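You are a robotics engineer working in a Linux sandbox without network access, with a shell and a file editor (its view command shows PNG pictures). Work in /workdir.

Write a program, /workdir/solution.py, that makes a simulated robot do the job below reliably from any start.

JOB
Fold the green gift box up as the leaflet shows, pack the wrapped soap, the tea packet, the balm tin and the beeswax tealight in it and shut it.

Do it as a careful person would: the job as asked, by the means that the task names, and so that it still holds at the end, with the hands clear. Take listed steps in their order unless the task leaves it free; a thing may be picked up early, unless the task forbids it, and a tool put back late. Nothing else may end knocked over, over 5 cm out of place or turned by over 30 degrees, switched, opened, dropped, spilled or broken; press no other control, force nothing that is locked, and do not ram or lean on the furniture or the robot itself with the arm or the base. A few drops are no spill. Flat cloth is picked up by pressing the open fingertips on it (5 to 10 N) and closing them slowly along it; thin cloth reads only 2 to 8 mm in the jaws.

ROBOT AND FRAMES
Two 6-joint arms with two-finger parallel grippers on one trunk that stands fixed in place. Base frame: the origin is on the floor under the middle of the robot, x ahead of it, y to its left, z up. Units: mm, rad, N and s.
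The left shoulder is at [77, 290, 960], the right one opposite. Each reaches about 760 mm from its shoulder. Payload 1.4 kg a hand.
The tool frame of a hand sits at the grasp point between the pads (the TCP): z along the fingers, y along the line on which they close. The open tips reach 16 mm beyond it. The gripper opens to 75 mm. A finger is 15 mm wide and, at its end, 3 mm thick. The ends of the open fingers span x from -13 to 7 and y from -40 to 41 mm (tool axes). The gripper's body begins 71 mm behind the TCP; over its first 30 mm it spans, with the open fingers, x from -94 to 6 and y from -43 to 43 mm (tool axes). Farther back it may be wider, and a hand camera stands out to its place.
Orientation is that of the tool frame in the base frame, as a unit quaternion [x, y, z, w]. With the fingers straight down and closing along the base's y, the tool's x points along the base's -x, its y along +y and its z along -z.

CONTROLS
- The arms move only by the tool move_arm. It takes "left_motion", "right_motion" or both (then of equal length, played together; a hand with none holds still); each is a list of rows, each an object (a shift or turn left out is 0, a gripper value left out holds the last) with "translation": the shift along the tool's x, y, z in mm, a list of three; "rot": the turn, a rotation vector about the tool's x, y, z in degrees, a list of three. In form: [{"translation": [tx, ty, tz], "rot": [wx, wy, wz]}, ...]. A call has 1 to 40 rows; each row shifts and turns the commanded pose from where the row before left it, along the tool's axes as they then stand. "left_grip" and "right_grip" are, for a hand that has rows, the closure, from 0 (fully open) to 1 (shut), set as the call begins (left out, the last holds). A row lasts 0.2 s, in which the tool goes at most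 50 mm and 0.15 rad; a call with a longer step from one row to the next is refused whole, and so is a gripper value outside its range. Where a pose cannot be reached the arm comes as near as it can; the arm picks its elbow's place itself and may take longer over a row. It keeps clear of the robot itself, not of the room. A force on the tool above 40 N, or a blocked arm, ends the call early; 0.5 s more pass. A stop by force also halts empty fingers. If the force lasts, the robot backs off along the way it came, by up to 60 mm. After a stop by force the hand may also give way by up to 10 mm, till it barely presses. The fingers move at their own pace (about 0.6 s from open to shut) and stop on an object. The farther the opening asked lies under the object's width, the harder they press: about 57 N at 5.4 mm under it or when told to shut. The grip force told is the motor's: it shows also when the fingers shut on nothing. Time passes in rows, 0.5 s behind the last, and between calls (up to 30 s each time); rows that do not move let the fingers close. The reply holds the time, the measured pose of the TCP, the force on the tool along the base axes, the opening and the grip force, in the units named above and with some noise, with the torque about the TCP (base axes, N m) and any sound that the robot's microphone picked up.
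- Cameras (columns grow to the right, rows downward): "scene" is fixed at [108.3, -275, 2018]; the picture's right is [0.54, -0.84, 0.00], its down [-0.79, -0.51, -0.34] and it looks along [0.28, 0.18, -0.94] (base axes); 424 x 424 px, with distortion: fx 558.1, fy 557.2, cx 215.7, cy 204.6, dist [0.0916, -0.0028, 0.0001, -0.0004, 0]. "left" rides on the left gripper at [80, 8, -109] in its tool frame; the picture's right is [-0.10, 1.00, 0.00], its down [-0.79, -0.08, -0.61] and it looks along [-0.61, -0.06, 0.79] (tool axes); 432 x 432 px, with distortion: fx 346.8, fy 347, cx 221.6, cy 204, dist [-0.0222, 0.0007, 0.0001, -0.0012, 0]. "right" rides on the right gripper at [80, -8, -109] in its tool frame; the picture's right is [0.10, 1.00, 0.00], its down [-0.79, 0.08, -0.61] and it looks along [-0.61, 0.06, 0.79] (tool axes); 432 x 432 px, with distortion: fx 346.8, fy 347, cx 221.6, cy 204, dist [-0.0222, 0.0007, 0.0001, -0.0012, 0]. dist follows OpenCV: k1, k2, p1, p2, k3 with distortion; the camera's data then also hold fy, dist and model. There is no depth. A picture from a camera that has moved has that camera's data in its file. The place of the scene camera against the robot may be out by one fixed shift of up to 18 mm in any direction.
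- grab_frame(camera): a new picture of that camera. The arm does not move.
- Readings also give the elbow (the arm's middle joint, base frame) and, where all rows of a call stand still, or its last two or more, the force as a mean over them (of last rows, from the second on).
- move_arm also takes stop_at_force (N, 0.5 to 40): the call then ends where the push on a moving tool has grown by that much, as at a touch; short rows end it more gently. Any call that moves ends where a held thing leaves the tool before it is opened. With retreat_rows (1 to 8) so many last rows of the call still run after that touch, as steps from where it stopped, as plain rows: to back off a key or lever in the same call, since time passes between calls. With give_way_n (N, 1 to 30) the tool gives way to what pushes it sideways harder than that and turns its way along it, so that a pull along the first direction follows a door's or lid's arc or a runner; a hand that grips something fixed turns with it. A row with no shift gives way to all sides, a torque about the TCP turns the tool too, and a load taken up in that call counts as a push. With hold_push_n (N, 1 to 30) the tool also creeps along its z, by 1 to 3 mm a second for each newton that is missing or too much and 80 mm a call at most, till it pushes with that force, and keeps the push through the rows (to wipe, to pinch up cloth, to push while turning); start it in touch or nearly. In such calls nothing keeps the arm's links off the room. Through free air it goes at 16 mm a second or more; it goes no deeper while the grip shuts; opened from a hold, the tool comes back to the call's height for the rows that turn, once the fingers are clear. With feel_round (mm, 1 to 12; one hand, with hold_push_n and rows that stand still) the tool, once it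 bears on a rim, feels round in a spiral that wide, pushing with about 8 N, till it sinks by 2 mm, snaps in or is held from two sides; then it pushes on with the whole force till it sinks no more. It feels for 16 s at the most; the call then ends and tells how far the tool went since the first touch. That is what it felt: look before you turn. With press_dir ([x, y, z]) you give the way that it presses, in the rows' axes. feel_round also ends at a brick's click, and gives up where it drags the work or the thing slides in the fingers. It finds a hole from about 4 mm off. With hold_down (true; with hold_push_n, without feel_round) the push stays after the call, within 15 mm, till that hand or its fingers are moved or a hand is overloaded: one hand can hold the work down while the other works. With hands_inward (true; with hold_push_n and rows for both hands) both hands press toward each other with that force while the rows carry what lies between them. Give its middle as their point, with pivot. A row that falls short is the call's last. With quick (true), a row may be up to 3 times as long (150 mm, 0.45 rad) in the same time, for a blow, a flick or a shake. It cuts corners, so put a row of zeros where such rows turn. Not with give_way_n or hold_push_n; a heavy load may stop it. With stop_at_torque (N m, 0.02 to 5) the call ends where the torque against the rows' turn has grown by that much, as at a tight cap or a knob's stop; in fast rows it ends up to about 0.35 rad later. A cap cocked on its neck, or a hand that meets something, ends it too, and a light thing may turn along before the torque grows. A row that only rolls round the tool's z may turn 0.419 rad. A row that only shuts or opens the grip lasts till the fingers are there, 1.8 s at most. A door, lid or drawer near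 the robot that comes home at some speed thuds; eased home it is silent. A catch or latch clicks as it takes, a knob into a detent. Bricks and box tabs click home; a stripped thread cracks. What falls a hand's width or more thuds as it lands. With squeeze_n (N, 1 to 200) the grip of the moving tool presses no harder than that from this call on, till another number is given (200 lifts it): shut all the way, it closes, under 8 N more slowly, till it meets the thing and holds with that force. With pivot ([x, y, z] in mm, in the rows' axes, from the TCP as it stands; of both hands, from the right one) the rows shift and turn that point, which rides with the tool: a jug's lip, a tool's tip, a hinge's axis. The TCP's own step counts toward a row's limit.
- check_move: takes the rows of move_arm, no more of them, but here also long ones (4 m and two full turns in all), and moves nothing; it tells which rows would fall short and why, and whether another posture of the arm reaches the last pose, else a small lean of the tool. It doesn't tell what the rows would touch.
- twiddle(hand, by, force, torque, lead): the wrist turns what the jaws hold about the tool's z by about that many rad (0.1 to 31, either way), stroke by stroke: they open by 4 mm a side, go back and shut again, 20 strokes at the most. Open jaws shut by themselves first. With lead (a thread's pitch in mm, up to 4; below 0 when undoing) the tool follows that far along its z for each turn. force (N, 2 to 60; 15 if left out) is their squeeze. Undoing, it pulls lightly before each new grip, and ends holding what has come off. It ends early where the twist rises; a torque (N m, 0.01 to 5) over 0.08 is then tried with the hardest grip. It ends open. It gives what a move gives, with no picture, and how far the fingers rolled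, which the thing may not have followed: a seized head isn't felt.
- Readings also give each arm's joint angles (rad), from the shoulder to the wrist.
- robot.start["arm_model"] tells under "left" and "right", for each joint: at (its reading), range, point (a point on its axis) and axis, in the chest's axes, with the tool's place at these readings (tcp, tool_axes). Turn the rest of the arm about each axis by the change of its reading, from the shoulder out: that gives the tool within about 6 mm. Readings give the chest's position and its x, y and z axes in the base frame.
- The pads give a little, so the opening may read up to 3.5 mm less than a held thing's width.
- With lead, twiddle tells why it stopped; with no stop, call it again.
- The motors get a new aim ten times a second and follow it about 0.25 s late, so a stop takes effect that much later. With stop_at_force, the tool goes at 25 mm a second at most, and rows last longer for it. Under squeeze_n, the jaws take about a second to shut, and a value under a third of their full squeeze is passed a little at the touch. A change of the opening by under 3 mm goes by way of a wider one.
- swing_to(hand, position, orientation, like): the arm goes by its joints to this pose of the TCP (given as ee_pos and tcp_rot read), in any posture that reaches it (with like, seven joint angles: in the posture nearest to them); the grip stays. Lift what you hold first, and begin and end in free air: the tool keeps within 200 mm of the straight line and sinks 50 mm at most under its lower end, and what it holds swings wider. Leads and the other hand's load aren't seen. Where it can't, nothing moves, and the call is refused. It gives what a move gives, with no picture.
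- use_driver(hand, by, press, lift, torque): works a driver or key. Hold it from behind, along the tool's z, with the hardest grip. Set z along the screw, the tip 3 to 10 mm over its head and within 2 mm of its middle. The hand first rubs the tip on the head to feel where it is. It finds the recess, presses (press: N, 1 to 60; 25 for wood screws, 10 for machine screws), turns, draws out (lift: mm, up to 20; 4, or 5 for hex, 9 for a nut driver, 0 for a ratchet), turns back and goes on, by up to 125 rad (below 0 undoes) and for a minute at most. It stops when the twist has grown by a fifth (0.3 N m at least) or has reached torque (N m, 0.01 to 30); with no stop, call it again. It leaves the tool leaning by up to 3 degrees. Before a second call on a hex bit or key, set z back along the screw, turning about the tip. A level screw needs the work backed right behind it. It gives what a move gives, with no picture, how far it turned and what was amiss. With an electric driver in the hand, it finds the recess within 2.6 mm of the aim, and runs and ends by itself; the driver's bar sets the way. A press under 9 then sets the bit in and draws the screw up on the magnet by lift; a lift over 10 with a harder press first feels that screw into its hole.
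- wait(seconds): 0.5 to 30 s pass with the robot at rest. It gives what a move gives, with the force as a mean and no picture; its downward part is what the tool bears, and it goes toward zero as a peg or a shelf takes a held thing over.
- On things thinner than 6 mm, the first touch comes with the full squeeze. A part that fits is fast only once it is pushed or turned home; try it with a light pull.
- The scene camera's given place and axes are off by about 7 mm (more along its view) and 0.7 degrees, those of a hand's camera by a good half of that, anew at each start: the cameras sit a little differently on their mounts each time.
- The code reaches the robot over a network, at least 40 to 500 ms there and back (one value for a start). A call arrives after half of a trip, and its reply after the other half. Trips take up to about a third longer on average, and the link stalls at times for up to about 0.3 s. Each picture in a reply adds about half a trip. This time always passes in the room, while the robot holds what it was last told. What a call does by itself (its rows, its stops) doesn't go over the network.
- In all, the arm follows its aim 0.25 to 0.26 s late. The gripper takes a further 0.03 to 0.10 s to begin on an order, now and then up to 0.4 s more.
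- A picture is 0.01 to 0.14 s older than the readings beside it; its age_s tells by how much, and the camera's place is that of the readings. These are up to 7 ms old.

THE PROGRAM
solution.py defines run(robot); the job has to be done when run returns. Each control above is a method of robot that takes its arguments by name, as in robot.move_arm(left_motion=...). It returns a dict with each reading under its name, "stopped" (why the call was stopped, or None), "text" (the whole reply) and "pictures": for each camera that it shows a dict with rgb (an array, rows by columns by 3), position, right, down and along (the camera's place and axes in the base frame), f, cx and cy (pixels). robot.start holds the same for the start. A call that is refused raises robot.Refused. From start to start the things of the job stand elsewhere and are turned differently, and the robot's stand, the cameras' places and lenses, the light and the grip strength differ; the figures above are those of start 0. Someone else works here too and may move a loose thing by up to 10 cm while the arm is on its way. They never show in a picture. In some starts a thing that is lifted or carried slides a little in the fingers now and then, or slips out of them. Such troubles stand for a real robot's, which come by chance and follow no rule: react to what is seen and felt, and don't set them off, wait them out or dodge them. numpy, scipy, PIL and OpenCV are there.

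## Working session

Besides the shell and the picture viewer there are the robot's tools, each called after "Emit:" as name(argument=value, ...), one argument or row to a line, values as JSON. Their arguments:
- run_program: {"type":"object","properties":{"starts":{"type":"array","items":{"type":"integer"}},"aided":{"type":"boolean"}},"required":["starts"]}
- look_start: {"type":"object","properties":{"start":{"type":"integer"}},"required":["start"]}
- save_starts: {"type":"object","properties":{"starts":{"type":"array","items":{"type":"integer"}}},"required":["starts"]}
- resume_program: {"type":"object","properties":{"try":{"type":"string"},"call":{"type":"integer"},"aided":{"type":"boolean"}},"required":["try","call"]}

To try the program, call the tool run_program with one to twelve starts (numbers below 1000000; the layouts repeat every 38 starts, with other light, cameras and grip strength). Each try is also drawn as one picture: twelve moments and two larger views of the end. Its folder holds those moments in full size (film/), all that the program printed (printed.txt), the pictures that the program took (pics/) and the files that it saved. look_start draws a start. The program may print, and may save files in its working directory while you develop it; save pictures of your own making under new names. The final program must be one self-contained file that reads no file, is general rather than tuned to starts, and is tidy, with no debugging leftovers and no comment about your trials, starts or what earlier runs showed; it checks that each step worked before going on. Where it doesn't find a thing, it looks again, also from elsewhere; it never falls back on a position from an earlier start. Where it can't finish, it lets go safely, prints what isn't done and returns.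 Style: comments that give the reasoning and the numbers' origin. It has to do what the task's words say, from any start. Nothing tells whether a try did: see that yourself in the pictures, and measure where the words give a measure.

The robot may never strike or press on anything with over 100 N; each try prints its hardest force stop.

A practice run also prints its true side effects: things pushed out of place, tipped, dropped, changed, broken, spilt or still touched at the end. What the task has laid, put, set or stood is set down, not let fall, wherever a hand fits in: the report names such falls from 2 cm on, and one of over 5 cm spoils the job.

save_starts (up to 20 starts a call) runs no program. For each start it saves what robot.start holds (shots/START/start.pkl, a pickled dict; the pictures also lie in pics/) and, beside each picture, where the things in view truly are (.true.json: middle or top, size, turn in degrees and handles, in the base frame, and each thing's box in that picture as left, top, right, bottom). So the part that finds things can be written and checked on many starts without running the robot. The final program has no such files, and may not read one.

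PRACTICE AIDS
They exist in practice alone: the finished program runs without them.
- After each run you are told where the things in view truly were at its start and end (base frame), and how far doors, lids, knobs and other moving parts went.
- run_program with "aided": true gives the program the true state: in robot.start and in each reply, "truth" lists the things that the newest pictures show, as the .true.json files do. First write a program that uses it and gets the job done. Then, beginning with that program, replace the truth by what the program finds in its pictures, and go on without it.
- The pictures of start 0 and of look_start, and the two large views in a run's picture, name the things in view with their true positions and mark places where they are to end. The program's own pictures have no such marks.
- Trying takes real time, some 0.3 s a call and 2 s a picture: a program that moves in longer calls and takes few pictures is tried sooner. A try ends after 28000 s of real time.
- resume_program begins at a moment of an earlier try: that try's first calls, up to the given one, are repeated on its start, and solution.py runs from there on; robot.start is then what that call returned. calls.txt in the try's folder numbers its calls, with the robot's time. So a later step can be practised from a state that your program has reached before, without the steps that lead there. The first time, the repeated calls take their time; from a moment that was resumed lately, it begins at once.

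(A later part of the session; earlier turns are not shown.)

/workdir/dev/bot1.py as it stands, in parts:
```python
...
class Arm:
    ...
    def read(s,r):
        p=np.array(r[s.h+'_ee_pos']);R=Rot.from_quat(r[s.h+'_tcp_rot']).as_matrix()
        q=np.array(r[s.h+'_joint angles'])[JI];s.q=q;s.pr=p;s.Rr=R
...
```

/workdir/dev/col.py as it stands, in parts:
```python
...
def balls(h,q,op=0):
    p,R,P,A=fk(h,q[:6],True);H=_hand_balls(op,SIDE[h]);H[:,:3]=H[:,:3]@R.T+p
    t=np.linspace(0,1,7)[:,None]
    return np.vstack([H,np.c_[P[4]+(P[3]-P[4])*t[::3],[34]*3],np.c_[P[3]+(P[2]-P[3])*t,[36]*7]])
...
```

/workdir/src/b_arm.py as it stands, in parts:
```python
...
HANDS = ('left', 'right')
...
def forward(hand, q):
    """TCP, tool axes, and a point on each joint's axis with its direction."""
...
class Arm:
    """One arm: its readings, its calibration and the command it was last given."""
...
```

```bash
cd /workdir; for s in 16 7 1; do echo "== $s"; python3 /tmp/steps.py 059 $s | cut -c1-600; done
```

```text
== 16

38/84s Lv top 8R [.75 461 -337 -5 top 1] 
52/120s Lv top 4R [.68 463 -330 -5 top 11] 
70/156s Lv side+ -19R ->407 -150 -15 4 carry tealight cut cut cut cut cut STOP [.78 462 -329 -5 ] 
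112/252s Lv side+ -18R ->407 -150 -15 4 carry balm shift [.86 400 -134 -16 ] 
146/345s Lv side+ 4R [.90 394 -128 -17 side+ 17] 
165/383s Ov side+ 5R cut STOP cut cut cut cut cut [.79 393 -128 -17 side+ 14 fe+ 2 be+ 2] 
189/422s Ov side+ 5R [.79 393 -128 -17 side+ 89 fe+ -36 be+ -34] 
210/467s Lv side- -18R ->467 -100 -15 3 carry soap shift [.80 476 -96 -15 ] 
235/539s Lv side- 3R [.74 477 -97 -15 side- 21] 
255/576s Ov side- 7L [.85 477 -97 -15 side- 88 fe- -34 be- -33] 
277/615s front ear+ 3R [.87 478 -97 -15 side+ 87 fe+ 77] 
297/657s front ear- 3R [.81 476 -97 -15 side- 88 fe- 83 be- -30] 
317/701s back ear+ -40R ->347 -200 0 -1 shift [.83 332 -206 1 ] 
328/753s back ear+ -1R [.80 331 -206 1 side+ 89 be+ 93] 
349/806s back ear- -13R ->407 -150 15 6 shift [.91 413 -143 14 ] 
359/857s back ear- 6R [.87 411 -143 13 side- 88 be- 89] 
380/900s Ov top 9R [.87 411 -143 13 front 1 top 87 inner 3] [.88 411 -143 13 front 1 top 90 inner 0] [.87 411 -142 13 front 0 top 87 inner 4] 
410/961s Ov front 5R [.73 411 -141 13 front 51 top 77 fe+ 81] 
434/1008s RollIn front 9R [.66 411 -139 14 front 88 top 90 inner 98 side+ 89 side- 89 fe+ 90 fe- 90] [.66 411 -139 14 front 88 top 24 inner 97 side+ 89 side- 89 fe+ 87 fe- 85] [.56 411 -139 14 front 87 top 65 inner 53 side+ 90 side- 89 fe+ 90 fe- 100] 
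465/1074s RollIn front 3R [.63 411 -138 14 front 88 top 88 inner 99 side+ 89 side- 89 fe+ 90 fe- 90] [.60 411 -138 14 front 88 top 32 inner 66 side+ 89 side- 89 fe+ 87 fe- 87] [.57 411 -138 14 front 89 top 48 inner 80 side+ 90 side- 89 fe+ 90 fe- 87] 
493/1130s RollIn front 3R [.65 411 -137 14 front 88 top 91 inner 98 side+ 89 side- 89 fe+ 90 fe- 90] [.56 411 -137 14 front 85 top 60 inner 34 side+ 89 side- 89 fe+ 87 fe- 86] [.58 411 -137 14 front 89 top 47 inner 80 side+ 90 side- 89 fe+ 93 fe- 84] 
523/1190s RollIn front -2R [.64 412 -137 14 front 89 top 88 inner 99 side+ 89 side- 89 fe+ 90 fe- 90] [.56 411 -136 14 front 85 top 60 inner 34 side+ 89 side- 89 fe+ 87 fe- 86] [.59 411 -136 14 front 89 top 48 inner 83 side+ 90 side- 89 fe+ 87 fe- 84] 
551/1251s RollIn front -2R [.66 411 -136 15 front 87 top 38 inner 91 side+ 89 side- 89 fe+ 90 fe- 89] [.73 412 -136 15 front 88 top 19 inner 101 side+ 89 side- 89 fe+ 90 fe- 84] [.59 411 -136 15 front 85 top 72 inner 117 side+ 90 side- 89 fe+ 84 fe- 85] 
580/1318s Lv wing+ 2L [.56 409 -142 16 top 67 wing+ 27] 
601/1359s Ov wing+ 9L cut cut [.67 407 -142 16 top 61 wing+ 95] 
629/1415s Lv wing- -40R ->407 -150 -15 6 shift [.58 405 -147 -15 top 57] 
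644/1467s Lv wing- 6R [.74 403 -147 -15 wing- 26] 
663/1503s Ov wing- 4L [.69 403 -147 -15 top 53 wing- 91] 
684/1542s Lv flap 4L [.57 406 -140 -14 flap 54] 
715/1596s StandBack back -6L [.77 404 -139 -14 front 89 back 40 lid 9] 
735 pack tea packet 11 carry tea 
740 pack tea packet 11 carry tea 
745 pack tea packet 11 carry tea 
750 pack tea packet 11 carry tea 
755 pack tea packet 11 carry tea 
760 pack tea packet 11 carry tea 
765 pack tea packet 11
== 7

39/110s Lv top -3R [.80 522 -222 29 top 3] 
54/154s Lv top -6R [.81 518 -216 28 top 3] 
69/189s Lv top 1R [.80 515 -212 28 top 8] 
89/237s Lv side+ -40R ->403 -250 -30 4 shift [.81 433 -277 -18 ] shift [.81 409 -251 -28 ] 
109/305s Lv side+ 3R [.90 404 -247 -29 side+ 21] 
128/349s Ov side+ -4R [.87 401 -245 -29 side+ 80 fe+ -2 be+ -2] 
151/399s Ov side+ -2R [.86 402 -246 -29 side+ 88 fe+ -31 be+ -32] 
173/446s Lv side- -40R ->463 -250 -30 1 carry tea carry tea carry tea shift [.80 470 -253 -33 ] 
197/531s Lv side- 4R [.80 470 -255 -33 side- 23] 
216/572s Ov side- -8L [.86 469 -254 -33 side- 88 fe- -25 be- -22] 
238/617s front ear+ 0R [.81 467 -254 -33 side+ 88 fe+ 83] 
259/666s front ear- -4R [.83 469 -256 -32 side- 87 fe- 83] 
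280/716s back ear+ -40R ->403 0 0 4 carry tealight carry tealight carry balm carry tea carry tea carry tea shift [.86 425 -94 -14 ] carry tea carry tea shift [.84 403 7 -1 ] 
398/992s back ear+ 4L [.90 393 7 5 side+ 82 be+ 89] 
420/1043s back ear- -1L [.89 397 7 3 side- 87 be- 92] 
444/1095s Ov top 9R [.81 395 8 3 front 1 top 94 inner -2] [.83 396 8 3 front 1 top 96 inner -4] [.83 396 9 3 front 1 top 90 inner 1] 
472/1158s Ov front 6R [.78 396 10 3 front 39 top 84] 
496/1213s RollIn front 8R STOP [.58 392 27 3 front 49 top 72 inner 94 side+ 88 side- 88 fe+ 86 fe- 88] [.75 392 27 3 front 47 top 94 inner -1 side+ 88 side- 88 fe+ 83 fe- 78] [.75 392 27 3 front 47 top 94 inner -1 side+ 89 side- 88 fe+ 82 fe- 75] 
518/1268s RollIn front 5R [.62 392 30 3 front 86 top 40 inner 90 side+ 90 side- 90 fe+ 90 fe- 90] [.63 392 29 3 front 87 top 87 inner 3 side+ 90 side- 90 fe+ 90 fe- 89] [.55 393 29 3 front 86 top 86 inner 22 side+ 90 side- 90 fe+ 90 fe- 119] 
551/1344s RollIn front 3R [.60 392 31 3 front 88 top 88 inner 101 side+ 89 side- 89 fe+ 87 fe- 90] [.64 392 30 3 front 88 top 79 inner 10 side+ 89 side- 89 fe+ 87 fe- 89] [.52 393 31 3 front 89 top 88 inner 23 side+ 89 side- 89 fe+ 93 fe- 109] 
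581/1420s RollIn front -2R [.64 395 34 5 front 88 top 31 inner 89 side+ 89 side- 89 fe+ 90 fe- 90] [.65 395 33 5 front 87 top 84 inner 4 side+ 89 side- 89 fe+ 86 fe- 86] [.53 396 33 5 front 87 top 78 inner 130 side+ 89 side- 88 fe+ 89 fe- 120] 
607/1487s Lv wing+ -6L [.56 393 34 6 top 71 wing+ 23] 
627/1539s Ov wing+ -40R ->553 -100 30 -4 shift [.58 549 -98 30 top 63] 
641/1590s Ov wing+ -4L [.72 527 -110 28 wing+ 57] 
663/1636s Ov wing+ 1L [.62 520 -116 26 top 54 wing+ 96] 
687/1689s Lv wing- -29L ->403 -250 -30 6 shift [.60 406 -254 -31 ] 
703/1735s Lv wing- 6R [.66 404 -252 -31 top 46 wing- 26] 
724/1781s Ov wing- 4L [.68 404 -252 -30 top 39 wing- 95] 
744/1834s Lv flap -7L [.61 411 -234 -31 front 77 flap 25 fe+ 82] 
774/1892s RollIn front -14R ->403 -100 0 0 shift [.65 407 -86 -4 front 85] 
786/1935s RollIn front 0R [.64 406 -78 -4 front 89 top 20 inner 100 side+ 89 side- 89 fe+ 90 fe- 87] [.70 406 -78 -4 front 87 top 24 inner 103 side+ 89 side- 89 fe+ 100 fe- 86] [.58 406 -77 -4 front 87 top 75 inner 41 side+ 89 side- 88 fe+ 86 fe- 86] 
816/2004s RollIn front -7R [.63 406 -73 -4 front 88 top 25 inner 101 side+ 89 side- 89 fe+ 90 fe- 89] [.60 406 -72 -4 front 81 top 85 inner 39 side+ 89 side- 89 fe+ 93 fe- 95] [.58 406 -72 -4 front 88 top 88 inner 24 side+ 89 side- 88 fe+ 85 fe- 84]
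== 1

39/87s Lv top 7R [.67 508 -273 7 top 14] 
59/135s Lv side+ -40R ->403 -250 -30 4 shift [.81 422 -265 -23 ] shift [.82 404 -247 -29 ] 
82/210s Lv side+ 4R [.87 395 -239 -30 side+ 19] 
102/249s Ov side+ -4R STOP [.90 394 -238 -30 side+ 19 fe+ -0 be+ 2] 
112/275s Ov side+ -6R [.87 393 -238 -30 side+ 87 fe+ -34 be+ -33] 
132/319s Lv side- -40R ->463 -250 -30 1 shift [.82 468 -254 -33 ] 
141/356s Lv side- 4R [.83 466 -255 -33 side- 23] 
161/393s Ov side- -7L [.83 466 -255 -33 side- 87 fe- -24 be- -21] 
185/434s front ear+ -1R [.79 467 -255 -34 side+ 87 fe+ 76] 
203/479s front ear- -6R [.81 468 -255 -33 side- 87 fe- 82] 
225/523s back ear+ -40R ->403 0 0 2 carry soap carry tealight carry balm carry balm carry balm shift [.86 428 -83 -13 ] carry balm carry balm carry balm shift [.84 399 9 -1 ] 
326/793s back ear+ 4L [.85 391 10 4 side+ 83 be+ 88] 
350/849s back ear- -1L [.80 396 11 1 side- 87 be- 92] 
375/898s Ov top 8R [.83 395 12 2 front 1 top 93 inner -1] [.85 395 12 2 front 0 top 90 inner 2] [.83 395 12 1 front -0 top 89 inner 4] 
403/949s Ov front 6R STOP [.86 396 12 2 front 11 top 90] 
417/981s Ov front 5R [.78 395 12 2 front 50 top 79 fe+ 80] 
437/1017s RollIn front 9R [.63 395 13 2 front 87 top 96 inner 9 side+ 90 side- 89 fe+ 90 fe- 90] [.64 395 13 2 front 87 top 93 inner -2 side+ 90 side- 89 fe+ 90 fe- 90] [.54 396 14 2 front 87 top 72 inner 43 side+ 90 side- 89 fe+ 96 fe- 113] 
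468/1084s RollIn front 4R [.62 395 14 2 front 86 top 30 inner 100 side+ 89 side- 89 fe+ 90 fe- 89] [.64 396 14 2 front 87 top 27 inner 101 side+ 89 side- 89 fe+ 90 fe- 88] [.53 396 15 2 front 87 top 68 inner 47 side+ 89 side- 89 fe+ 90 fe- 99] 
496/1155s RollIn front 3R [.62 397 15 3 front 86 top 41 inner 94 side+ 89 side- 88 fe+ 90 fe- 90] [.63 397 16 3 front 87 top 31 inner 99 side+ 89 side- 88 fe+ 90 fe- 89] [.64 397 16 3 front 87 top 87 inner 3 side+ 89 side- 88 fe+ 90 fe- 99] 
525/1222s RollIn front -2R [.61 397 16 3 front 86 top 41 inner 94 side+ 89 side- 88 fe+ 90 fe- 89] [.62 397 17 3 front 86 top 32 inner 94 side+ 89 side- 88 fe+ 90 fe- 91] [.56 398 18 3 front 87 top 75 inner 112 side+ 89 side- 88 fe+ 90 fe- 97] 
554/1284s Lv wing+ -9L [.54 396 17 4 wing+ 19] 
575/1334s Ov wing+ -40R ->493 -50 30 3 carry balm [.59 395 12 4 ] [.60 395 12 4 ] [.60 394 12 4 ] [.61 394 12 4 ] [.62 394 11 4 ] [.60 394 11 3 ] [.58 394 11 3 ] [.59 393 11 3 ] [.58 393 11 3 ] [.59 394 11 3 ]
```

```bash
cd /workdir; for s in 0 1 2 3 4 5 7 11 16 30; do tail -1 runs/059_start$s/lines.txt | grep -o 'cpu.*'; grep -c grab_frame runs/059_start$s/calls.txt; tail -1 runs/059_start$s/calls.txt | cut -c1-60; done | paste - - -; head -5 runs/059_start16/calls.txt | cut -c1-200; sed -n 1,200p runs/059_start16/lines.txt | grep -n -i "reach\|stopped" | cut -c1-200 | head -20
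```

```text
cpu 296	92	363 1056.8 s move_arm
cpu 266	336	909 2138.4 s move_arm
cpu 526	220	898 2074.6 s move_arm
cpu 226	150	682 1633.4 s move_arm
cpu 294	119	582 1270.9 s move_arm
cpu 233	132	670 1468.0 s move_arm
cpu 293	192	846 2078.1 s move_arm
cpu 410	164	663 1477.1 s move_arm
cpu 287	166	766 1744.6 s move_arm
cpu 334	148	724 1626.1 s move_arm
1 6.9 s move_arm
2 7.0 s grab_frame
3 7.2 s grab_frame
4 10.4 s move_arm
5 10.5 s grab_frame
36:90   right hand out of reach, approached as far as the arm can: row 7 (row 7: the arm would meet the other arm; short by 20.0 mm and 0.052 rad)
37:92   right hand out of reach, approached as far as the arm can: row 2 (row 2: the arm would meet the other arm; short by 18.0 mm and 0.052 rad)
38:94   right hand out of reach, approached as far as the arm can: row 1 (row 1: the arm would meet the other arm; short by 18.0 mm and 0.07 rad)
39:96   left hand out of reach, approached as far as the arm can: row 1 (row 1: the arm would meet the other arm; short by 22.0 mm and 0.035 rad)
40:96   right hand out of reach, approached as far as the arm can: row 1 (row 1: the arm would meet the other arm; short by 10.0 mm and 0.035 rad)
41:96 stopped stopped in row 1 (left hand): the arm was blocked (arm near the other arm); the commanded pose is now the measured one
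75:167   left hand out of reach, approached as far as the arm can: row 10 (row 10: the arm would meet the other arm; short by 4.0 mm and 0.035 rad)
76:170 stopped stopped in row 2 (left hand): the arm was blocked (forearm on the other arm); the commanded pose is now the measured one
77:172   left hand out of reach, approached as far as the arm can: row 1 (row 1: the arm would meet the other arm; short by 13.0 mm and 0.017 rad)
78:175   left hand out of reach, approached as far as the arm can: row 1 (row 1: the arm would meet the other arm; short by 10.0 mm and 0.017 rad)
79:178   left hand out of reach, approached as far as the arm can: row 1 (row 1: the arm would meet the other arm; short by 14.0 mm and 0.017 rad)
80:181   left hand out of reach, approached as far as the arm can: row 1 (row 1: the arm would meet the other arm; short by 14.0 mm and 0.017 rad)
81:184   left hand out of reach, approached as far as the arm can: row 2 (row 2: the arm would meet the other arm; short by 17.0 mm and 0.035 rad)
```

```bash
cd /workdir; for s in 0 2 3 4 5 11 30; do echo "== $s"; python3 /tmp/steps.py 059 $s | cut -c1-170 | head -40; done
```

```text
== 0

38/102s Lv top 8R [.80 471 -291 -1 top -0] 
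53/148s Lv top 6R [.79 470 -286 -2 top 4] 
66/181s Lv top 5R [.78 471 -281 -2 top 11] 
86/226s Lv side+ -10R ->391 -250 -30 4 shift [.80 428 -268 -19 ] shift cut cut cut [.80 409 -253 -25 ] shift [.81 401 -251 -26 ] 
126/341s Lv side+ 3R [.85 398 -247 -27 side+ 15] 
145/383s Ov side+ -4R [.83 396 -246 -27 side+ 80 fe+ -2 be+ -1] 
166/431s Ov side+ -2R [.93 395 -246 -27 side+ 86 fe+ -14 be+ -14] 
189/482s Lv side- -40R ->511 -200 -15 -2 carry soap carry tealight shift [.86 515 -194 -17 ] 
242/617s Lv side- -2R [.76 513 -194 -18 side- 18] 
261/660s Ov side- -2L [.86 513 -195 -18 side- 86 fe- -16 be- -15] 
284/704s front ear+ 8R [.84 515 -194 -17 side+ 86 fe+ 84] 
303/749s front ear- 6R [.84 512 -195 -18 side- 86 fe- 85] 
324/799s back ear+ -40R ->391 0 0 4 [.87 512 -194 -18 ] 
329/829s back ear+ -40R ->391 0 0 4 [.89 512 -194 -18 ] 
332/847s back ear+ -40R ->391 0 0 4 [.88 512 -194 -18 ] 
335/864s back ear+ -40R ->391 0 0 4 [.88 512 -194 -18 ] 
338/881s back ear+ -40R ->391 0 0 4 [.88 513 -194 -18 ] 
341/897s back ear+ -40R ->391 0 0 4 [.89 513 -194 -18 ] 
344/914s back ear+ -40R ->391 0 0 4 [.89 512 -195 -18 ] 
347/934s back ear+ -40R ->391 0 0 4 [.89 512 -194 -18 ] 
350/954s back ear+ -40R ->391 0 0 4 [.88 512 -194 -18 ] 
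353/974s back ear+ -40R ->391 0 0 4 [.89 512 -194 -18 ] 
356/994s back ear+ -40R ->391 0 0 4 [.87 513 -194 -18 ] 
359/1015s back ear+ -40R ->391 0 0 4 [.89 513 -195 -18 ] 
362/1037s back ear+ -40R ->391 0 0 4
== 2

39/96s Lv top 6R [.68 426 -209 -4 top 15 inner 5] 
59/148s Lv side+ -6R [.78 409 -205 -4 side+ 54 fe+ -8 be+ -6] 
82/192s Ov side+ 2R [.78 409 -205 -4 side+ 54 fe+ -9 be+ -6] 
89/206s Ov side+ -1R cut cut cut cut cut cut cut [.79 409 -204 -4 side+ 53 fe+ -9 be+ -6] 
110/235s Ov side+ -2R [.87 409 -204 -4 side+ 20 fe+ -0 be+ 1] 
134/276s Ov side+ -1R [.87 408 -204 -4 side+ 81 fe+ -3 be+ -4] 
155/313s Lv side- -17R ->463 -100 0 -3 carry tea carry tea carry tea carry balm STOP [.88 408 -205 -4 ] 
186/409s Lv side- -17R ->463 -100 0 -3 carry balm STOP [.88 409 -206 -4 ] 
201/459s Lv side- -17R ->463 -100 0 -3 carry balm carry tea carry tea carry tea shift [.88 473 -91 0 ] 
247/596s Lv side- -3R [.82 465 -92 0 side- 8] 
262/627s Lv side- -4R [.76 464 -92 0 side- 26] 
282/662s Ov side- -2L cut cut cut cut cut cut cut cut cut cut cut [.79 464 -93 0 side- 27 fe- 0 be- 0] 
320/716s Ov side- -6L cut cut cut cut cut cut cut cut cut cut cut cut cut cut cut cut cut [.83 466 -94 0 side- 27 fe- 0 be- 0] cut cut cut cut cut [.87 465 -92 0 side- 28
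385/796s Ov side- -9L ->403 -150 15 -2 carry tea carry tea carry tea shift [.88 397 -157 14 ] 
410/900s Ov side- -2R [.90 397 -158 14 side- 88 fe- -39 be- -40] 
430/941s front ear+ 11R [.85 396 -158 14 side+ 82 fe+ 83] 
451/985s front ear- 7R [.86 394 -158 13 side- 89 fe- 83] 
472/1029s back ear+ 3R [.84 408 -155 17 side+ 82 be+ 92] 
493/1075s back ear- 6R [.84 408 -155 16 side- 87 be- 93] 
514/1122s Ov top 9R [.82 407 -156 16 front -6 top 78 inner 7] [.81 407 -156 16 front -5 top 63 inner 23] [.82 408 -156 16 front -5 top 54 inner 33] 
542/1175s Ov front 5R [.65 407 -151 17 front 46 top 82 inner 5] 
563/1216s RollIn front 6R [.75 407 -151 17 front 50 top 6 inner 103 side+ 81 side- 87 fe+ 92 fe- 88] [.67 407 -151 17 front 50 top 88 inner 13 side+ 82 side- 87 fe+ 101 f
596/1285s RollIn front 1R [.58 408 -148 18 front 51 top 87 inner 15 side+ 81 side- 87 fe+ 92 fe- 91] [.64 408 -148 18 front 51 top 88 inner 13 side+ 82 side- 87 fe+ 97 fe
627/1353s RollIn front -4R [.57 408 -147 18 front 51 top 87 inner 17 side+ 82 side- 87 fe+ 105 fe- 94] [.65 408 -146 18 front 51 top 87 inner 18 side+ 82 side- 87 fe+ 96 
659/1422s RollIn front -3R [.59 408 -146 19 front 51 top 89 inner 15 side+ 81 side- 87 fe+ 104 fe- 93] [.62 408 -145 19 front 50 top 87 inner 18 side+ 82 side- 87 fe+ 97 
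691/1491s RollIn front -4R [.58 409 -145 19 front 51 top 89 inner 16 side+ 82 side- 87 fe+ 85 fe- 94] [.64 409 -145 19 front 51 top 88 inner 18 side+ 83 side- 87 fe+ 96 f
721/1557s RollIn front -10R ->343 100 -30 6 carry soap carry soap carry soap carry tealight carry tea carry tea carry tea shift [.64 358 99 -25 front 43 inner 46 side- 68
790/1741s RollIn front 1R [.69 358 100 -25 front 51 top 91 inner 15 side+ 82 side- 88 fe+ 84 fe- 92] [.68 358 101 -25 front 50 top 89 inner 17 side+ 83 side- 87 fe+ 77 fe
821/1805s back ear- -40R ->463 -100 15 6 carry soap [.60 358 99 -25 front 44 inner 23] 
846/1897s back ear- -35L ->463 -100 15 6 carry tea carry tea carry tea shift [.72 449 -132 12 ] shift [.67 468 -99 16 ] 
881/2033s back ear- 6R [.72 461 -103 14 inner 30 side- 88 be- 89]
== 3

52/150s Lv top 7R [.69 343 -242 2 top 4] 
68/187s Lv top 2R [.67 343 -234 2 top 22] 
87/232s Lv side+ -7R [.85 332 -231 2 side+ 19] 
108/280s Ov side+ -22R ->310 -250 -15 2 carry tealight shift cut cut cut cut cut [.85 314 -256 -13 ] 
155/378s Ov side+ 0R cut cut cut [.90 315 -256 -13 side+ 86 fe+ -12 be+ -12] 
181/426s Lv side- -36R ->370 -200 30 -5 shift [.81 390 -198 35 ] shift [.81 369 -198 30 ] 
203/496s Lv side- -5L cut cut cut cut cut cut cut [.78 376 -196 30 side- 12] 
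235/548s Ov side- -7R [.90 375 -196 30 side- 89 fe- -27 be- -29] 
257/594s front ear+ -40R ->340 -50 0 10 carry soap carry balm carry tea carry tea carry tea carry tealight carry tealight carry tealight shift [.89 333 -29 -3 ] 
346/849s front ear+ 10R [.74 332 -29 -3 side+ 85 fe+ 83] 
367/899s front ear- -5R [.86 330 -30 -4 side- 88 fe- 83] 
389/945s back ear+ 4L [.82 326 -29 -2 side+ 84 be+ 93] 
409/993s back ear- -7L [.86 326 -29 -2 side- 88 be- 95] 
433/1046s Ov top 10R [.76 325 -28 -2 front -6 top 83 inner 5] cut cut cut cut cut [.76 325 -29 -2 front -6 top 81 inner 7] [.76 326 -29 -2 front -5 top 79 inner 8] 
472/1122s Ov front 7R [.65 325 -25 -2 front 48 top 84 inner 0] 
497/1181s RollIn front 5R STOP [.66 323 -13 -2 front 52 top 76 inner 6 side+ 83 side- 86 fe+ 91 fe- 83 wing- -2] cut cut cut cut cut [.62 323 -12 -2 front 51 top 73 inner
534/1260s RollIn front 2R STOP [.67 322 -7 -1 front 52 top 77 inner 5 side+ 82 side- 85 fe+ 82 fe- 82] cut [.68 322 -6 -2 front 50 top 75 inner 9 side+ 83 side- 85 fe+ 81
561/1328s RollIn front -2R STOP [.71 318 -3 0 front 51 top 90 inner 5 lid 3 side+ 87 side- 87 fe+ 88 fe- 90] [.76 318 -2 0 front 51 top 90 inner 4 lid 4 side+ 86 side- 87
591/1404s RollIn front -3R cut cut cut [.66 319 1 0 front 51 top 91 inner 14 side+ 86 side- 87 fe+ 93 fe- 87] [.66 319 2 0 front 50 top 90 inner 14 side+ 86 side- 87 fe+ 
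626/1484s RollIn front -2R [.63 319 1 0 front 51 top 92 inner 14 side+ 87 side- 87 fe+ 92 fe- 87] [.68 319 2 0 front 51 top 93 inner 11 side+ 86 side- 87 fe+ 93 fe- 76] [
655/1557s RollIn front -7R [.52 319 0 0 front 105 top 12 inner 101 side+ 86 side- 87 fe+ 97 fe- 88] [.62 319 1 0 front 52 top 94 inner 12 side+ 86 side- 87 fe+ 118 fe- 11
== 4

38/87s Lv top 6R [.86 424 -113 350 top -1] 
52/123s Lv top 4R [.84 425 -103 349 top 14] 
71/160s Lv side+ -6R [.84 419 -102 349 side+ 22] 
90/196s Ov side+ -39R ->370 -100 390 7 shift [.80 357 -102 384 ] 
104/260s Ov side+ 5R cut cut cut cut cut cut cut cut cut cut [.80 357 -102 384 side+ 22 fe+ 1 be+ 1] 
124/285s Ov side+ 3L cut cut cut cut cut cut cut cut cut [.84 358 -102 384 side+ 90 fe+ -36 be+ -35] 
163/340s Lv side- -3L [.77 362 -100 384 side- 21] 
183/376s Ov side- -9R ->400 -150 360 -0 shift [.76 407 -154 359 ] 
193/428s Ov side- -0L [.88 408 -155 359 side- 82 fe- -3 be- -3] 
214/469s Ov side- 5L [.85 408 -155 359 side- 93 fe- -42 be- -42] 
236/513s front ear+ 3R [.85 408 -154 360 side+ 88 fe+ 82] 
255/557s front ear- 2R STOP [.83 406 -153 359 side- 82 fe- -43] 
268/582s front ear- 3R cut cut cut cut cut cut STOP [.90 390 -147 354 side- 84 fe- 87] 
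296/628s back ear+ -2R [.87 390 -148 355 side+ 89 be+ 93] 
320/678s back ear- 3R [.90 390 -148 355 side- 88 be- 91] 
343/725s Ov top 11R [.77 391 -148 355 front -5 top 74 inner 6] [.81 390 -148 355 front -4 top 53 inner 27] [.78 390 -148 355 front -4 top 52 inner 28] 
371/776s Ov front 6R STOP [.79 390 -142 355 front -5 top 83 inner 9] 
385/805s Ov front 1R [.66 392 -135 356 front 50 top 83 inner 1 side+ 85] 
410/860s RollIn front 7R [.67 395 -134 357 front 51 top 89 inner 18 side+ 87 side- 88 fe+ 93 fe- 88] [.65 396 -134 357 front 46 top 68 inner 47 side+ 88 side- 88 fe+ 93 f
438/929s RollIn front 3R [.65 398 -132 359 front 51 top 90 inner 18 side+ 88 side- 88 fe+ 87 fe- 106] [.64 398 -132 359 front 51 top 82 inner 27 side+ 88 side- 88 fe+ 86 
466/998s RollIn front 4R [.68 398 -131 359 front 51 top 87 inner 22 side+ 89 side- 89 fe+ 87 fe- 97] [.66 398 -130 359 front 51 top 75 inner 37 side+ 89 side- 89 fe+ 87 f
495/1064s RollIn front -2R [.68 399 -129 359 front 51 top 86 inner 26 side+ 89 side- 89 fe+ 88 fe- 93] [.65 399 -129 359 front 51 top 78 inner 34 side+ 89 side- 89 fe+ 10
523/1127s RollIn front -1R [.66 399 -129 360 front 51 top 91 inner 19 side+ 89 side- 89 fe+ 87 fe- 100] [.64 400 -128 360 front 49 top 67 inner 49 side+ 89 side- 89 fe+ 8
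552/1193s RollIn front -7R [.64 401 -127 360 front 52 top 90 inner 17 side+ 89 side- 90 fe+ 88 fe- 93] [.64 402 -126 360 front 46 top 69 inner 48 side+ 90 side- 90 fe+ 73
== 5

38/92s Lv top 6R [.76 379 -88 14 top 7] 
52/132s Lv side+ -5R [.83 382 -87 14 side+ 11] 
68/168s Ov side+ -8L [.83 381 -87 14 side+ 81 fe+ -2 be+ -1] 
92/220s Ov side+ 10R [.86 381 -87 14 side+ 82 fe+ -2 be+ -1] 
114/257s Lv side- 4L STOP [.75 382 -86 14 side- 24] 
132/294s Ov side- -5R [.86 382 -86 14 side- 87 fe- -25 be- -27] 
155/340s front ear+ 12R [.76 380 -86 13 side+ 82 fe+ 82] 
179/387s front ear- 7R [.90 380 -87 13 side- 87 fe- 78] 
197/428s back ear+ -5R cut cut cut STOP cut STOP [.80 381 -86 13 side+ 82 be+ -1] 
209/450s back ear+ -8R cut cut cut cut STOP [.80 381 -86 13 side+ 82 be+ -1] 
223/482s back ear+ -12R ->400 -150 15 4 shift [.93 403 -156 15 ] 
232/539s back ear+ 4R cut cut cut STOP cut cut STOP [.82 403 -156 15 side+ 82 be+ -1] 
241/565s back ear+ 1R [.81 421 -156 18 side+ 82 be+ 87] 
260/607s back ear- 6R [.88 419 -156 17 side- 88 be- 89] 
282/654s Ov top 9R [.80 420 -156 17 front -5 top 80 inner 7] [.81 420 -156 17 front -5 top 69 inner 19] [.80 420 -156 18 front -4 top 60 inner 27] 
310/711s Ov front 7R [.76 418 -151 17 front 45 top 82 inner 5 side- 80] 
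335/756s RollIn front 7R [.53 419 -150 18 front 51 top 87 inner 14 side+ 83 side- 87 fe+ 84 fe- 94] [.63 419 -150 18 front 51 top 88 inner 12 side+ 83 side- 87 fe+ 100 fe
367/822s RollIn front 1R STOP [.44 405 -128 16 front 119 top 90 inner 119 side+ 82 side- 86 fe+ 92 fe- 92] [.72 406 -129 16 front 50 top 92 inner 7 side+ 83 side- 85 fe+ 
395/889s RollIn front 2R [.58 406 -129 16 front 51 top 88 inner 15 side+ 83 side- 87 fe+ 84 fe- 93] [.65 406 -129 16 front 51 top 87 inner 16 side+ 83 side- 87 fe+ 95 fe-
427/959s RollIn front -4R [.58 407 -126 18 front 51 top 93 inner 12 side+ 83 side- 87 fe+ 84 fe- 93] [.65 408 -125 18 front 51 top 87 inner 17 side+ 83 side- 87 fe+ 93 fe
459/1026s RollIn front -7R [.55 408 -124 18 front 51 top 87 inner 20 side+ 83 side- 87 fe+ 84 fe- 94] [.64 409 -124 18 front 51 top 87 inner 18 side+ 83 side- 87 fe+ 95 f
490/1094s RollIn front -10R ->340 100 -30 6 carry soap carry tea carry tealight carry balm shift [.62 328 106 -29 front 44 inner 34] 
586/1263s RollIn front 6R [.66 328 108 -30 front 51 top 91 inner 14 side+ 83 side- 87 fe+ 105 fe- 91] [.66 329 108 -30 front 50 top 62 inner 48 side+ 83 side- 87 fe+ 83 f
618/1330s front ear- -14R ->400 -100 0 -5 shift [.78 383 -122 -4 front 44 inner 53] shift cut cut cut cut cut cut cut cut cut cut [.75 383 -122 -4 ] 
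652/1422s front ear- -8R STOP [.80 384 -122 -4 inner 62 side- 87 fe- 94] [.78 384 -122 -4 top 51 inner 67 side- 87 fe- 91]
== 11

39/80s Lv top 4R [.83 449 -267 163 top 6] 
54/120s Lv top 4R [.83 443 -279 163 top 14] 
75/161s Lv side+ -7R [.67 444 -280 163 side+ 20] 
95/198s Ov side+ -40R ->455 0 150 12 carry soap carry soap carry soap carry tea carry tealight carry balm shift [.75 455 33 147 ] carry soap [.81 454 34 147 ] 
211/439s Ov side+ 12L [.82 455 32 147 side+ 84 fe+ -12 be+ -12] 
233/474s Ov side+ 10L [.82 455 33 147 side+ 88 fe+ -31 be+ -32] 
252/506s Lv side- -7R [.84 453 32 147 side- 16] 
272/538s Ov side- -13R ->365 -50 180 -0 shift cut cut cut cut cut cut cut [.80 453 32 147 ] 
291/590s Ov side- -13R ->365 -50 180 -0 shift [.78 350 -57 182 ] 
301/644s Ov side- 1R [.83 349 -57 182 side- 82 fe- -7 be- -6] 
323/680s Ov side- -7R [.74 349 -56 182 side- 87 fe- -21 be- -21] 
345/714s front ear+ 1L cut cut cut cut cut cut cut cut cut cut cut cut cut [.73 341 -65 185 side+ 81 fe+ 82] 
387/774s front ear- 9L STOP [.87 352 -120 193 side- 70 fe- 1 be- -15] 
403/808s Ov side- -3R [.77 352 -119 193 side- 89 fe- -26 be- -25] 
423/842s front ear- -22R ->365 0 180 6 shift [.73 362 15 180 ] 
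433/885s front ear- 6L [.78 363 15 180 side- 88 fe- 85] 
453/927s back ear+ 1R [.80 366 17 183 side+ 87 be+ 91] 
477/974s back ear- 3R [.82 361 17 181 side- 86 be- 90] 
497/1017s Ov top -9L carry tea 
518/1052s Ov top 9L [.57 363 18 181 front 88 top 80 inner 93] [.78 362 18 181 front 0 top 94 inner -5] [.75 362 18 181 front -0 top 89 inner 2] 
547/1100s Ov front 3L [.77 363 15 181 front 49 top 83] 
572/1142s RollIn front 8L STOP [.00 361 16 181 front 75 top -1 inner -1 side+ 71 side- 75 fe+ 47 fe- 90] [.01 213 162 133 front 83 top 90 inner 98 side+ 63 side- 39 fe+ 9
== 30

38/88s Lv top 8R [.86 457 -71 346 top 4] 
52/126s Lv top 2R [.87 456 -72 346 top 14] 
66/154s Lv side+ -14R ->403 -150 330 2 shift [.91 399 -161 330 ] 
78/198s Lv side+ 2R [.89 398 -157 329 side+ 18] 
97/241s Ov side+ 1R [.91 397 -157 329 side+ 85 fe+ -11 be+ -12] 
117/285s Lv side- 5R [.93 395 -155 330 side- 10] 
136/324s Ov side- -40R ->463 -150 345 7 shift [.86 456 -149 338 ] 
148/379s Ov side- 5L [.90 456 -149 338 side- 89 fe- -35 be- -35] 
169/420s Ov side+ -12R ->403 -150 390 2 carry balm shift [.89 429 -138 376 ] shift [.92 401 -155 386 ] 
215/544s Ov side+ -6R cut cut cut cut cut cut cut cut cut cut cut [.85 401 -155 386 side+ 86 fe+ -13 be+ -13] 
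265/614s front ear+ 7R [.89 402 -155 386 side+ 87 fe+ 83] 
287/664s front ear- 7R [.87 403 -155 386 side- 87 fe- 76] 
305/704s back ear+ 3R [.87 412 -151 390 side+ 87 be+ 91] 
328/757s back ear- 1R [.81 410 -154 388 side- 89 be- 92] 
351/805s Ov top 11R [.83 409 -154 388 front -4 top 71 inner 3] [.81 410 -154 388 front -3 top 72 inner 2] [.80 410 -154 388 front -3 top 60 inner 16] 
379/856s Ov front 6R [.89 408 -152 388 front -1 top 19 inner 5 side- 72] 
409/921s Ov top 10R [.75 408 -152 388 front -3 top 58 inner 5] [.83 409 -152 388 front -3 top 54 inner 10] [.84 409 -151 388 front -3 top 52 inner 12] 
437/988s Ov front -2R [.90 407 -150 388 front -1 top 20 inner 3] 
467/1054s Ov top 7R [.80 408 -150 388 front -6 top 81 inner 8] [.80 408 -150 388 front -5 top 57 inner 34] [.80 408 -149 388 front -5 top 57 inner 33] 
494/1107s Ov front -5R [.62 401 -140 387 front 47 top 67 inner 19 side- 77] 
522/1168s front ear- -23R 
522/1168s front ear- -23R 
522/1168s front ear- -23R [.82 401 -142 387 front 42 inner 26] 
525/1186s RollIn front 9R [.72 401 -139 387 front 51 top 88 inner 16 side+ 86 side- 87 fe+ 93 fe- 86] [.73 401 -139 387 front 51 top 87 inner 17 side+ 87 side- 87 fe+ 92 
559/1253s RollIn front 2R [.75 401 -136 388 front 46 top 71 inner 46 side+ 86 side- 87 fe+ 94 fe- 87] [.72 401 -136 388 front 47 top 59 inner 57 side+ 87 side- 87 fe+ 92 
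589/1320s RollIn front 1R [.72 401 -134 389 front 51 top 91 inner 18 side+ 86 side- 87 fe+ 94 fe- 86] [.72 401 -134 389 front 51 top 87 inner 22 side+ 87 side- 87 fe+ 90 
616/1384s front ear- -5R STOP [.67 401 -134 389 inner 42 side- 89 fe- 81] [.73 401 -134 389 front 47 top 65 inner 52 side- 89 fe- 81] [.77 401 -134 389 front 47 top 55 in
636/1431s RollIn front -2R [.72 401 -132 389 front 51 top 88 inner 20 side+ 86 side- 88 fe+ 95 fe- 87] [.72 401 -132 389 front 51 top 87 inner 22 side+ 87 side- 88 fe+ 86
665/1488s RollIn front -0R [.73 401 -132 389 front 51 top 91 inner 18 side+ 86 side- 87 fe+ 95 fe- 86] [.71 401 -132 389 front 51 top 88 inner 21 side+ 87 side- 87 fe+ 90
694/1552s RollIn front -1R [.72 401 -131 389 front 51 top 90 inner 18 side+ 86 side- 87 fe+ 94 fe- 85] [.70 401 -131 389 front 50 top 88 inner 21 side+ 87 side- 87 fe+ 88
```

```bash
cd /workdir; cat /tmp/probe.py; cat /tmp/mv.py; cat /tmp/gap.py; cat runs/059_start*/lines.txt | grep -o "row [0-9]*: [^;]*;" | sed 's/row [0-9]*: //' | sort | uniq -c; cat runs/059_start*/lines.txt | grep stopped | sed 's/^[0-9]* //; s/row [0-9]*//' | cut -c1-110| sort | uniq -c
```

```text
def run(robot):
    A={h:Arm(h,robot.start) for h in HANDS};rng=np.random.default_rng(int(abs(robot.start['left_ee_pos'][0]*1000+robot.start['right_ee_pos'][1]*10)))
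    def down(lean,toward,roll): return spin(toward) @ turn(EY * (180 - lean) * DEG) @ spin(roll)
    home={h:inverse(h,np.array([290,330*SIDE[h],960.]),down(5,0,0))[0] for h in HANDS}
    op=0 if rng.random()<.6 else 75
    k={h+'_motion':A[h].rows(A[h].joint_line(A[h].aim,home[h])) for h in HANDS};n=max(map(len,k.values()))
    robot.move_arm(**{a:b+[{'translation':[0,0,0],'rot':[0,0,0]}]*(n-len(b)) for a,b in k.items()},left_grip=1-op/75,right_grip=1-op/75)
    q0={h:A[h].command for h in HANDS}
    def balls(h,q):
        p,t,pts,_=forward(h,q);b=A[h].balls(p,t,pts,op)
        return np.vstack([b,np.c_[np.linspace(pts[1],pts[2],6),[40]*6]])
    def sample(h,c,body):
        while True:
            p=(np.array([rng.uniform(60,260),SIDE[h]*rng.uniform(-150,450),rng.uniform(735,1000)]) if body else np.r_[c+rng.normal(0,55,2),735+rng.exponential(45)])
            q,reach=inverse(h,p,down(rng.uniform(0,65),rng.uniform(0,360),rng.uniform(0,360)))[:2]
            if reach>.05 and (q>Q_MIN+.06).all() and (q<Q_MAX-.06).all(): return q
    D=[];t0=time.time()
    while len(D)<260 and time.time()-t0<270:
        body=rng.random()<.25;c=np.array([rng.uniform(260,520),rng.uniform(-250,250)])
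        q1={h:sample(h,c+[0,rng.uniform(0,60)*SIDE[h]],False) for h in HANDS}
        if body:
            h=HANDS[rng.integers(2)];q1=dict(q0);q1[h]=sample(h,c,True);fs=np.r_[blend(0,.4,6),blend(.4,1,34)];at=lambda h,f:q0[h]+(q1[h]-q0[h])*f
        else:
            # one arm gets there first, or both together
            lead={h:rng.choice([1,1,1.6]) for h in HANDS};at=lambda h,f:q0[h]+(q1[h]-q0[h])*min(1,f*lead[h])
            F=np.linspace(0,1,31);g=np.array([ball_gap(balls('left',at('left',f)),balls('right',at('right',f))) for f in F])
            if g.min()>70: continue
            a=F[max(1,np.argmax(g<130)-1)];b=F[np.argmax(g<-15)] if g.min()<-15 else 1;fs=np.r_[blend(0,a,8),blend(a,b,32)]
        Q={h:[at(h,f) for f in fs] for h in HANDS};k={}
        for h in HANDS:
            p0,t0_=forward(h,q0[h])[:2];rows=[]
            for q in Q[h]:
                p,t=forward(h,q)[:2];rows.append({'translation':(t0_.T@(p-p0)).tolist(),'rot':(turn_between(t0_,t)/DEG).tolist()});p0,t0_=p,t
            k[h+'_motion']=rows
        try: text=robot.check_move(**k)['text']
        except robot.Refused as e: text='refused '+str(e)
        D.append((op,body,np.array([Q[h] for h in HANDS]),text))
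    pickle.dump(D,open('probe.pkl','wb'));print(len(D))
exec(open('/tmp/lib.py').read())
L=pickle.load(open(glob.glob(f'/workdir/runs/{sys.argv[1]}*/log.pkl')[0],'rb'));M=dict(L['moves'])
for n in map(int,sys.argv[2:]):
    r=M[n];A={h:Arm(h,r) for h in HANDS}
    for h,a in A.items():
        b=a.balls_now();print(n,h,'tcp',a.read_p,'z',a.read_axes[:,2],'q',a.q,'cam',b[8,:3],'elbow',r[h+'_elbow'],'F',a.force,'op',a.opening)
    print('gap',ball_gap(*[a.balls_now() for a in A.values()]))
import pickle,sys
exec(open('/workdir/solution.py').read())
L=pickle.load(open(f'/workdir/runs/{sys.argv[1]}/log.pkl','rb'))
for l in L:
    r=l['r']
    if 'left_ee_pos' not in r or not int(sys.argv[2])<=l['n']<=int(sys.argv[3]): continue
    A={h:Arm(h,r,CAL.get((19,h))) for h in HANDS};a,b=A['left'].now(),A['right'].now()
    d=cdist(a[:,:3],b[:,:3])-a[:,3:]-b[:,3];i,j=np.unravel_index(d.argmin(),d.shape)
    print(l['n'],'gap %.0f'%d.min(),i,a[i],j,b[j],len(a),r['left_force'],r['right_force'],r['right_torque'],A['left'].pose()[0],np.round(A['right'].q,2))
    137 the arm would meet the other arm;
     27 the arm would meet the robot's body;
      7 stopped stopped in  (left hand): the arm was blocked (arm near the other arm); the commanded pose is now the m
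      1 stopped stopped in  (left hand): the arm was blocked (forearm on the other arm); the commanded pose is now the
      1 stopped stopped in  (left hand): the arm was blocked; the commanded pose is now the measured one
      3 stopped stopped in  (left hand): the force on the tool passed its limit at 40 N (the readings are from after t
      2 stopped stopped in  (left hand): the held thing left the tool; the commanded pose is now the measured one
      4 stopped stopped in  (right hand): the force on the tool passed its limit at 40 N (the readings are from after 
      1 stopped stopped in  (right hand): the force on the tool passed its limit at 42 N (the readings are from after 
      1 stopped stopped in  (right hand): the force on the tool passed its limit at 44 N (the readings are from after 
      5 stopped stopped in  (right hand): the held thing left the tool; the commanded pose is now the measured one
```

```bash
cd /workdir; cat > /tmp/cuts.py <<'E'
exec(open('/tmp/lib.py').read())
np.set_printoptions(precision=0)
lab=['body']*4+['neck']*4+['cam']+['bracket']*4+(['fing']*6+['link']*7+['rail']*4)*2+['wrist']*3+['fore']*7+['upper']*6
for d in sorted(glob.glob('/workdir/runs/059_*')):
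    L=pickle.load(open(d+'/log.pkl','rb'));M=dict(L['moves']);last=-99;step=''
    for l in L['lines']:
        n=int(l.split()[0])
        if ' plan ' in l or ' shift ' in l or ' carry ' in l: step=' '.join(l.split()[1:4])[:22]
        if 'other arm' in l and n in M:
            if n-last>6 or 'blocked' in l:
                r=M[n];B={}
                for h in HANDS:
                    a=Arm(h,r);p,t,pts,_=forward(h,a.q);B[h]=np.vstack([a.balls(p,t,pts,a.opening),np.c_[np.linspace(pts[1],pts[2],6),[40]*6]])
                a,b=B['left'],B['right'];D=cdist(a[:,:3],b[:,:3])-a[:,3:]-b[:,3];i,j=np.unravel_index(D.argmin(),D.shape)
                D2=D[47:,47:];i2,j2=np.unravel_index(D2.argmin(),D2.shape)
                print(d[-7:],n,step,'BLK' if 'blocked' in l else re.search(r'row \d+',l)[0],'gap %.0f'%D.min(),lab[i],i,lab[j],j,'| arms %.0f'%D2.min(),lab[47+i2],lab[47+j2], 'op %.0f %.0f'%(r['left_opening'],r['right_opening']))
            last=n
E
python3 /tmp/cuts.py; ls runs/057_start2 runs/056* | head -20
```

```text
_start0 101 shift ((14.0), 'left', row 8 gap 45 rail 46 rail 45 | arms 103 wrist fore op 0 0
start11 273 shift ((14.0), 'right' row 8 gap 38 rail 46 neck 6 | arms 90 wrist fore op 0 0
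start11 358 plan FoldEar front row 10 gap 40 rail 46 rail 26 | arms 61 fore fore op 2 0
start16 90 carry tealight 15 row 7 gap 71 rail 46 link 39 | arms 75 fore wrist op 0 0
start16 96 carry tealight 15 BLK gap 61 rail 46 link 36 | arms 67 upper wrist op 0 0
start16 167 plan Overfold side+ row 10 gap 49 fore 50 upper 61 | arms 49 fore upper op 0 0
start16 170 plan Overfold side+ BLK gap 49 fore 50 upper 62 | arms 49 fore upper op 0 0
start16 602 plan Overfold wing+ row 36 gap 90 fore 55 wrist 48 | arms 90 fore wrist op 0 0
start16 624 plan Overfold wing+ row 24 gap 67 link 42 rail 46 | arms 103 wrist fore op 0 0
_start2 93 plan Overfold side+ row 5 gap 83 wrist 48 upper 62 | arms 83 wrist upper op 0 0
_start2 285 plan Overfold side- row 12 gap 76 wrist 47 upper 61 | arms 76 wrist upper op 0 0
_start2 292 plan Overfold side- row 5 gap 92 fore 50 upper 61 | arms 92 fore upper op 0 0
_start2 323 plan Overfold side- row 11 gap 67 wrist 48 upper 61 | arms 67 wrist upper op 0 0
_start3 167 plan Overfold side+ row 1 gap 33 rail 29 rail 43 | arms 148 wrist wrist op 0 0
start30 217 plan Overfold side+ row 6 gap 80 wrist 47 upper 61 | arms 80 wrist upper op 0 0
start30 237 plan Overfold side+ row 7 gap 61 fore 50 upper 62 | arms 61 fore upper op 0 0
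_start4 105 plan Overfold side+ row 14 gap 93 rail 29 cam 8 | arms 107 wrist fore op 0 0
_start4 147 plan Overfold side+ row 7 gap 58 rail 46 wrist 47 | arms 126 wrist fore op 0 0
_start4 283 plan FoldEar front row 10 gap 43 cam 8 rail 29 | arms 58 fore fore op 0 2
_start4 293 plan FoldEar front BLK gap 34 cam 8 rail 29 | arms 52 fore fore op 0 16
_start5 198 plan FoldEar back row 11 gap 56 wrist 47 cam 8 | arms 174 wrist wrist op 0 45
_start5 201 plan FoldEar back BLK gap 56 wrist 47 cam 8 | arms 175 wrist wrist op 0 45
_start5 206 plan FoldEar back BLK gap 60 wrist 47 cam 8 | arms 178 wrist wrist op 0 59
_start5 218 plan FoldEar back BLK gap 34 wrist 47 cam 8 | arms 150 wrist wrist op 0 45
_start5 234 plan FoldEar back row 13 gap 53 rail 45 cam 8 | arms 164 wrist wrist op 0 44
_start5 236 plan FoldEar back BLK gap 53 rail 45 cam 8 | arms 164 wrist wrist op 0 44
_start5 238 plan FoldEar back BLK gap 52 rail 45 cam 8 | arms 164 wrist wrist op 0 58
_start5 631 shift ((14.0), 'left', row 35 gap 23 rail 29 rail 29 | arms 70 fore fore op 0 0
runs/056_start19:
calls.txt
film.png
lines.txt
log.pkl
printed.txt
solution.py

runs/057_start2:
calls.txt
film.png
printed.txt
probe.pkl
solution.py
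```

```bash
cd /workdir; cat > /tmp/p3.py <<'E'
exec(open('/tmp/lib.py').read())
D=[x for f in sorted(glob.glob('/workdir/runs/057*/probe.pkl')) for x in pickle.load(open(f,'rb'))]
print(len(D),sum(x[1] for x in D))
c=0
for op,body,Q,text in D:
    if not body and 'other arm' in text and c<6: print(repr(text[:700]));c+=1
c=0
for op,body,Q,text in D:
    if not body and 'other arm' not in text and c<2: print(repr(text[:500]));c+=1
print(sum('other arm' in x[3] for x in D if not x[1]),sum(not x[1] for x in D))
E
python3 /tmp/p3.py
```

```text
3012 819
'left hand would fall short: row 17 (row 17: the arm would meet the other arm; short by 4.0 mm and 0.017 rad; another posture of the arm reaches the last pose)\nright hand would fall short: row 17 (row 17: the arm would meet the other arm; short by 15.0 mm and 0.052 rad; no clear posture reaches the last pose from here; it does with the tool turned by [0.0, 0.192, 0.175] rad about the base axes)'
'right hand would fall short: row 34, 35, 36, 37, 38, 39, 40 (row 34: the arm would meet the other arm; short by 4.0 mm and 0.017 rad; another posture of the arm reaches the last pose)'
'left hand would fall short: row 36 (row 36: the arm would meet the other arm; short by 3.0 mm and 0.017 rad; another posture of the arm reaches the last pose)'
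'left hand would fall short: row 15 (row 15: the arm would meet the other arm; short by 5.0 mm and 0.052 rad; no clear posture reaches the last pose from here; it does with the tool turned by [-0.14, 0.209, 0.087] rad about the base axes)\nright hand would fall short: row 15 (row 15: the arm would meet the other arm; short by 8.0 mm and 0.017 rad; another posture of the arm reaches the last pose)'
'left hand would fall short: row 21, 22, 23, 24, 25, 26, 27, 28, 29, 30, 31, 32, 33, 34, 35, 36, 37, 38, 39, 40 (row 21: the arm would meet the other arm; short by 3.0 mm and 0.0 rad; another posture of the arm reaches the last pose)'
'right hand would fall short: row 31, 32, 33, 34, 35, 36, 37, 38, 39, 40 (row 31: the arm would meet the other arm; short by 8.0 mm and 0.0 rad; another posture of the arm reaches the last pose)'
'every row is in reach'
'every row is in reach'
619 2193
```

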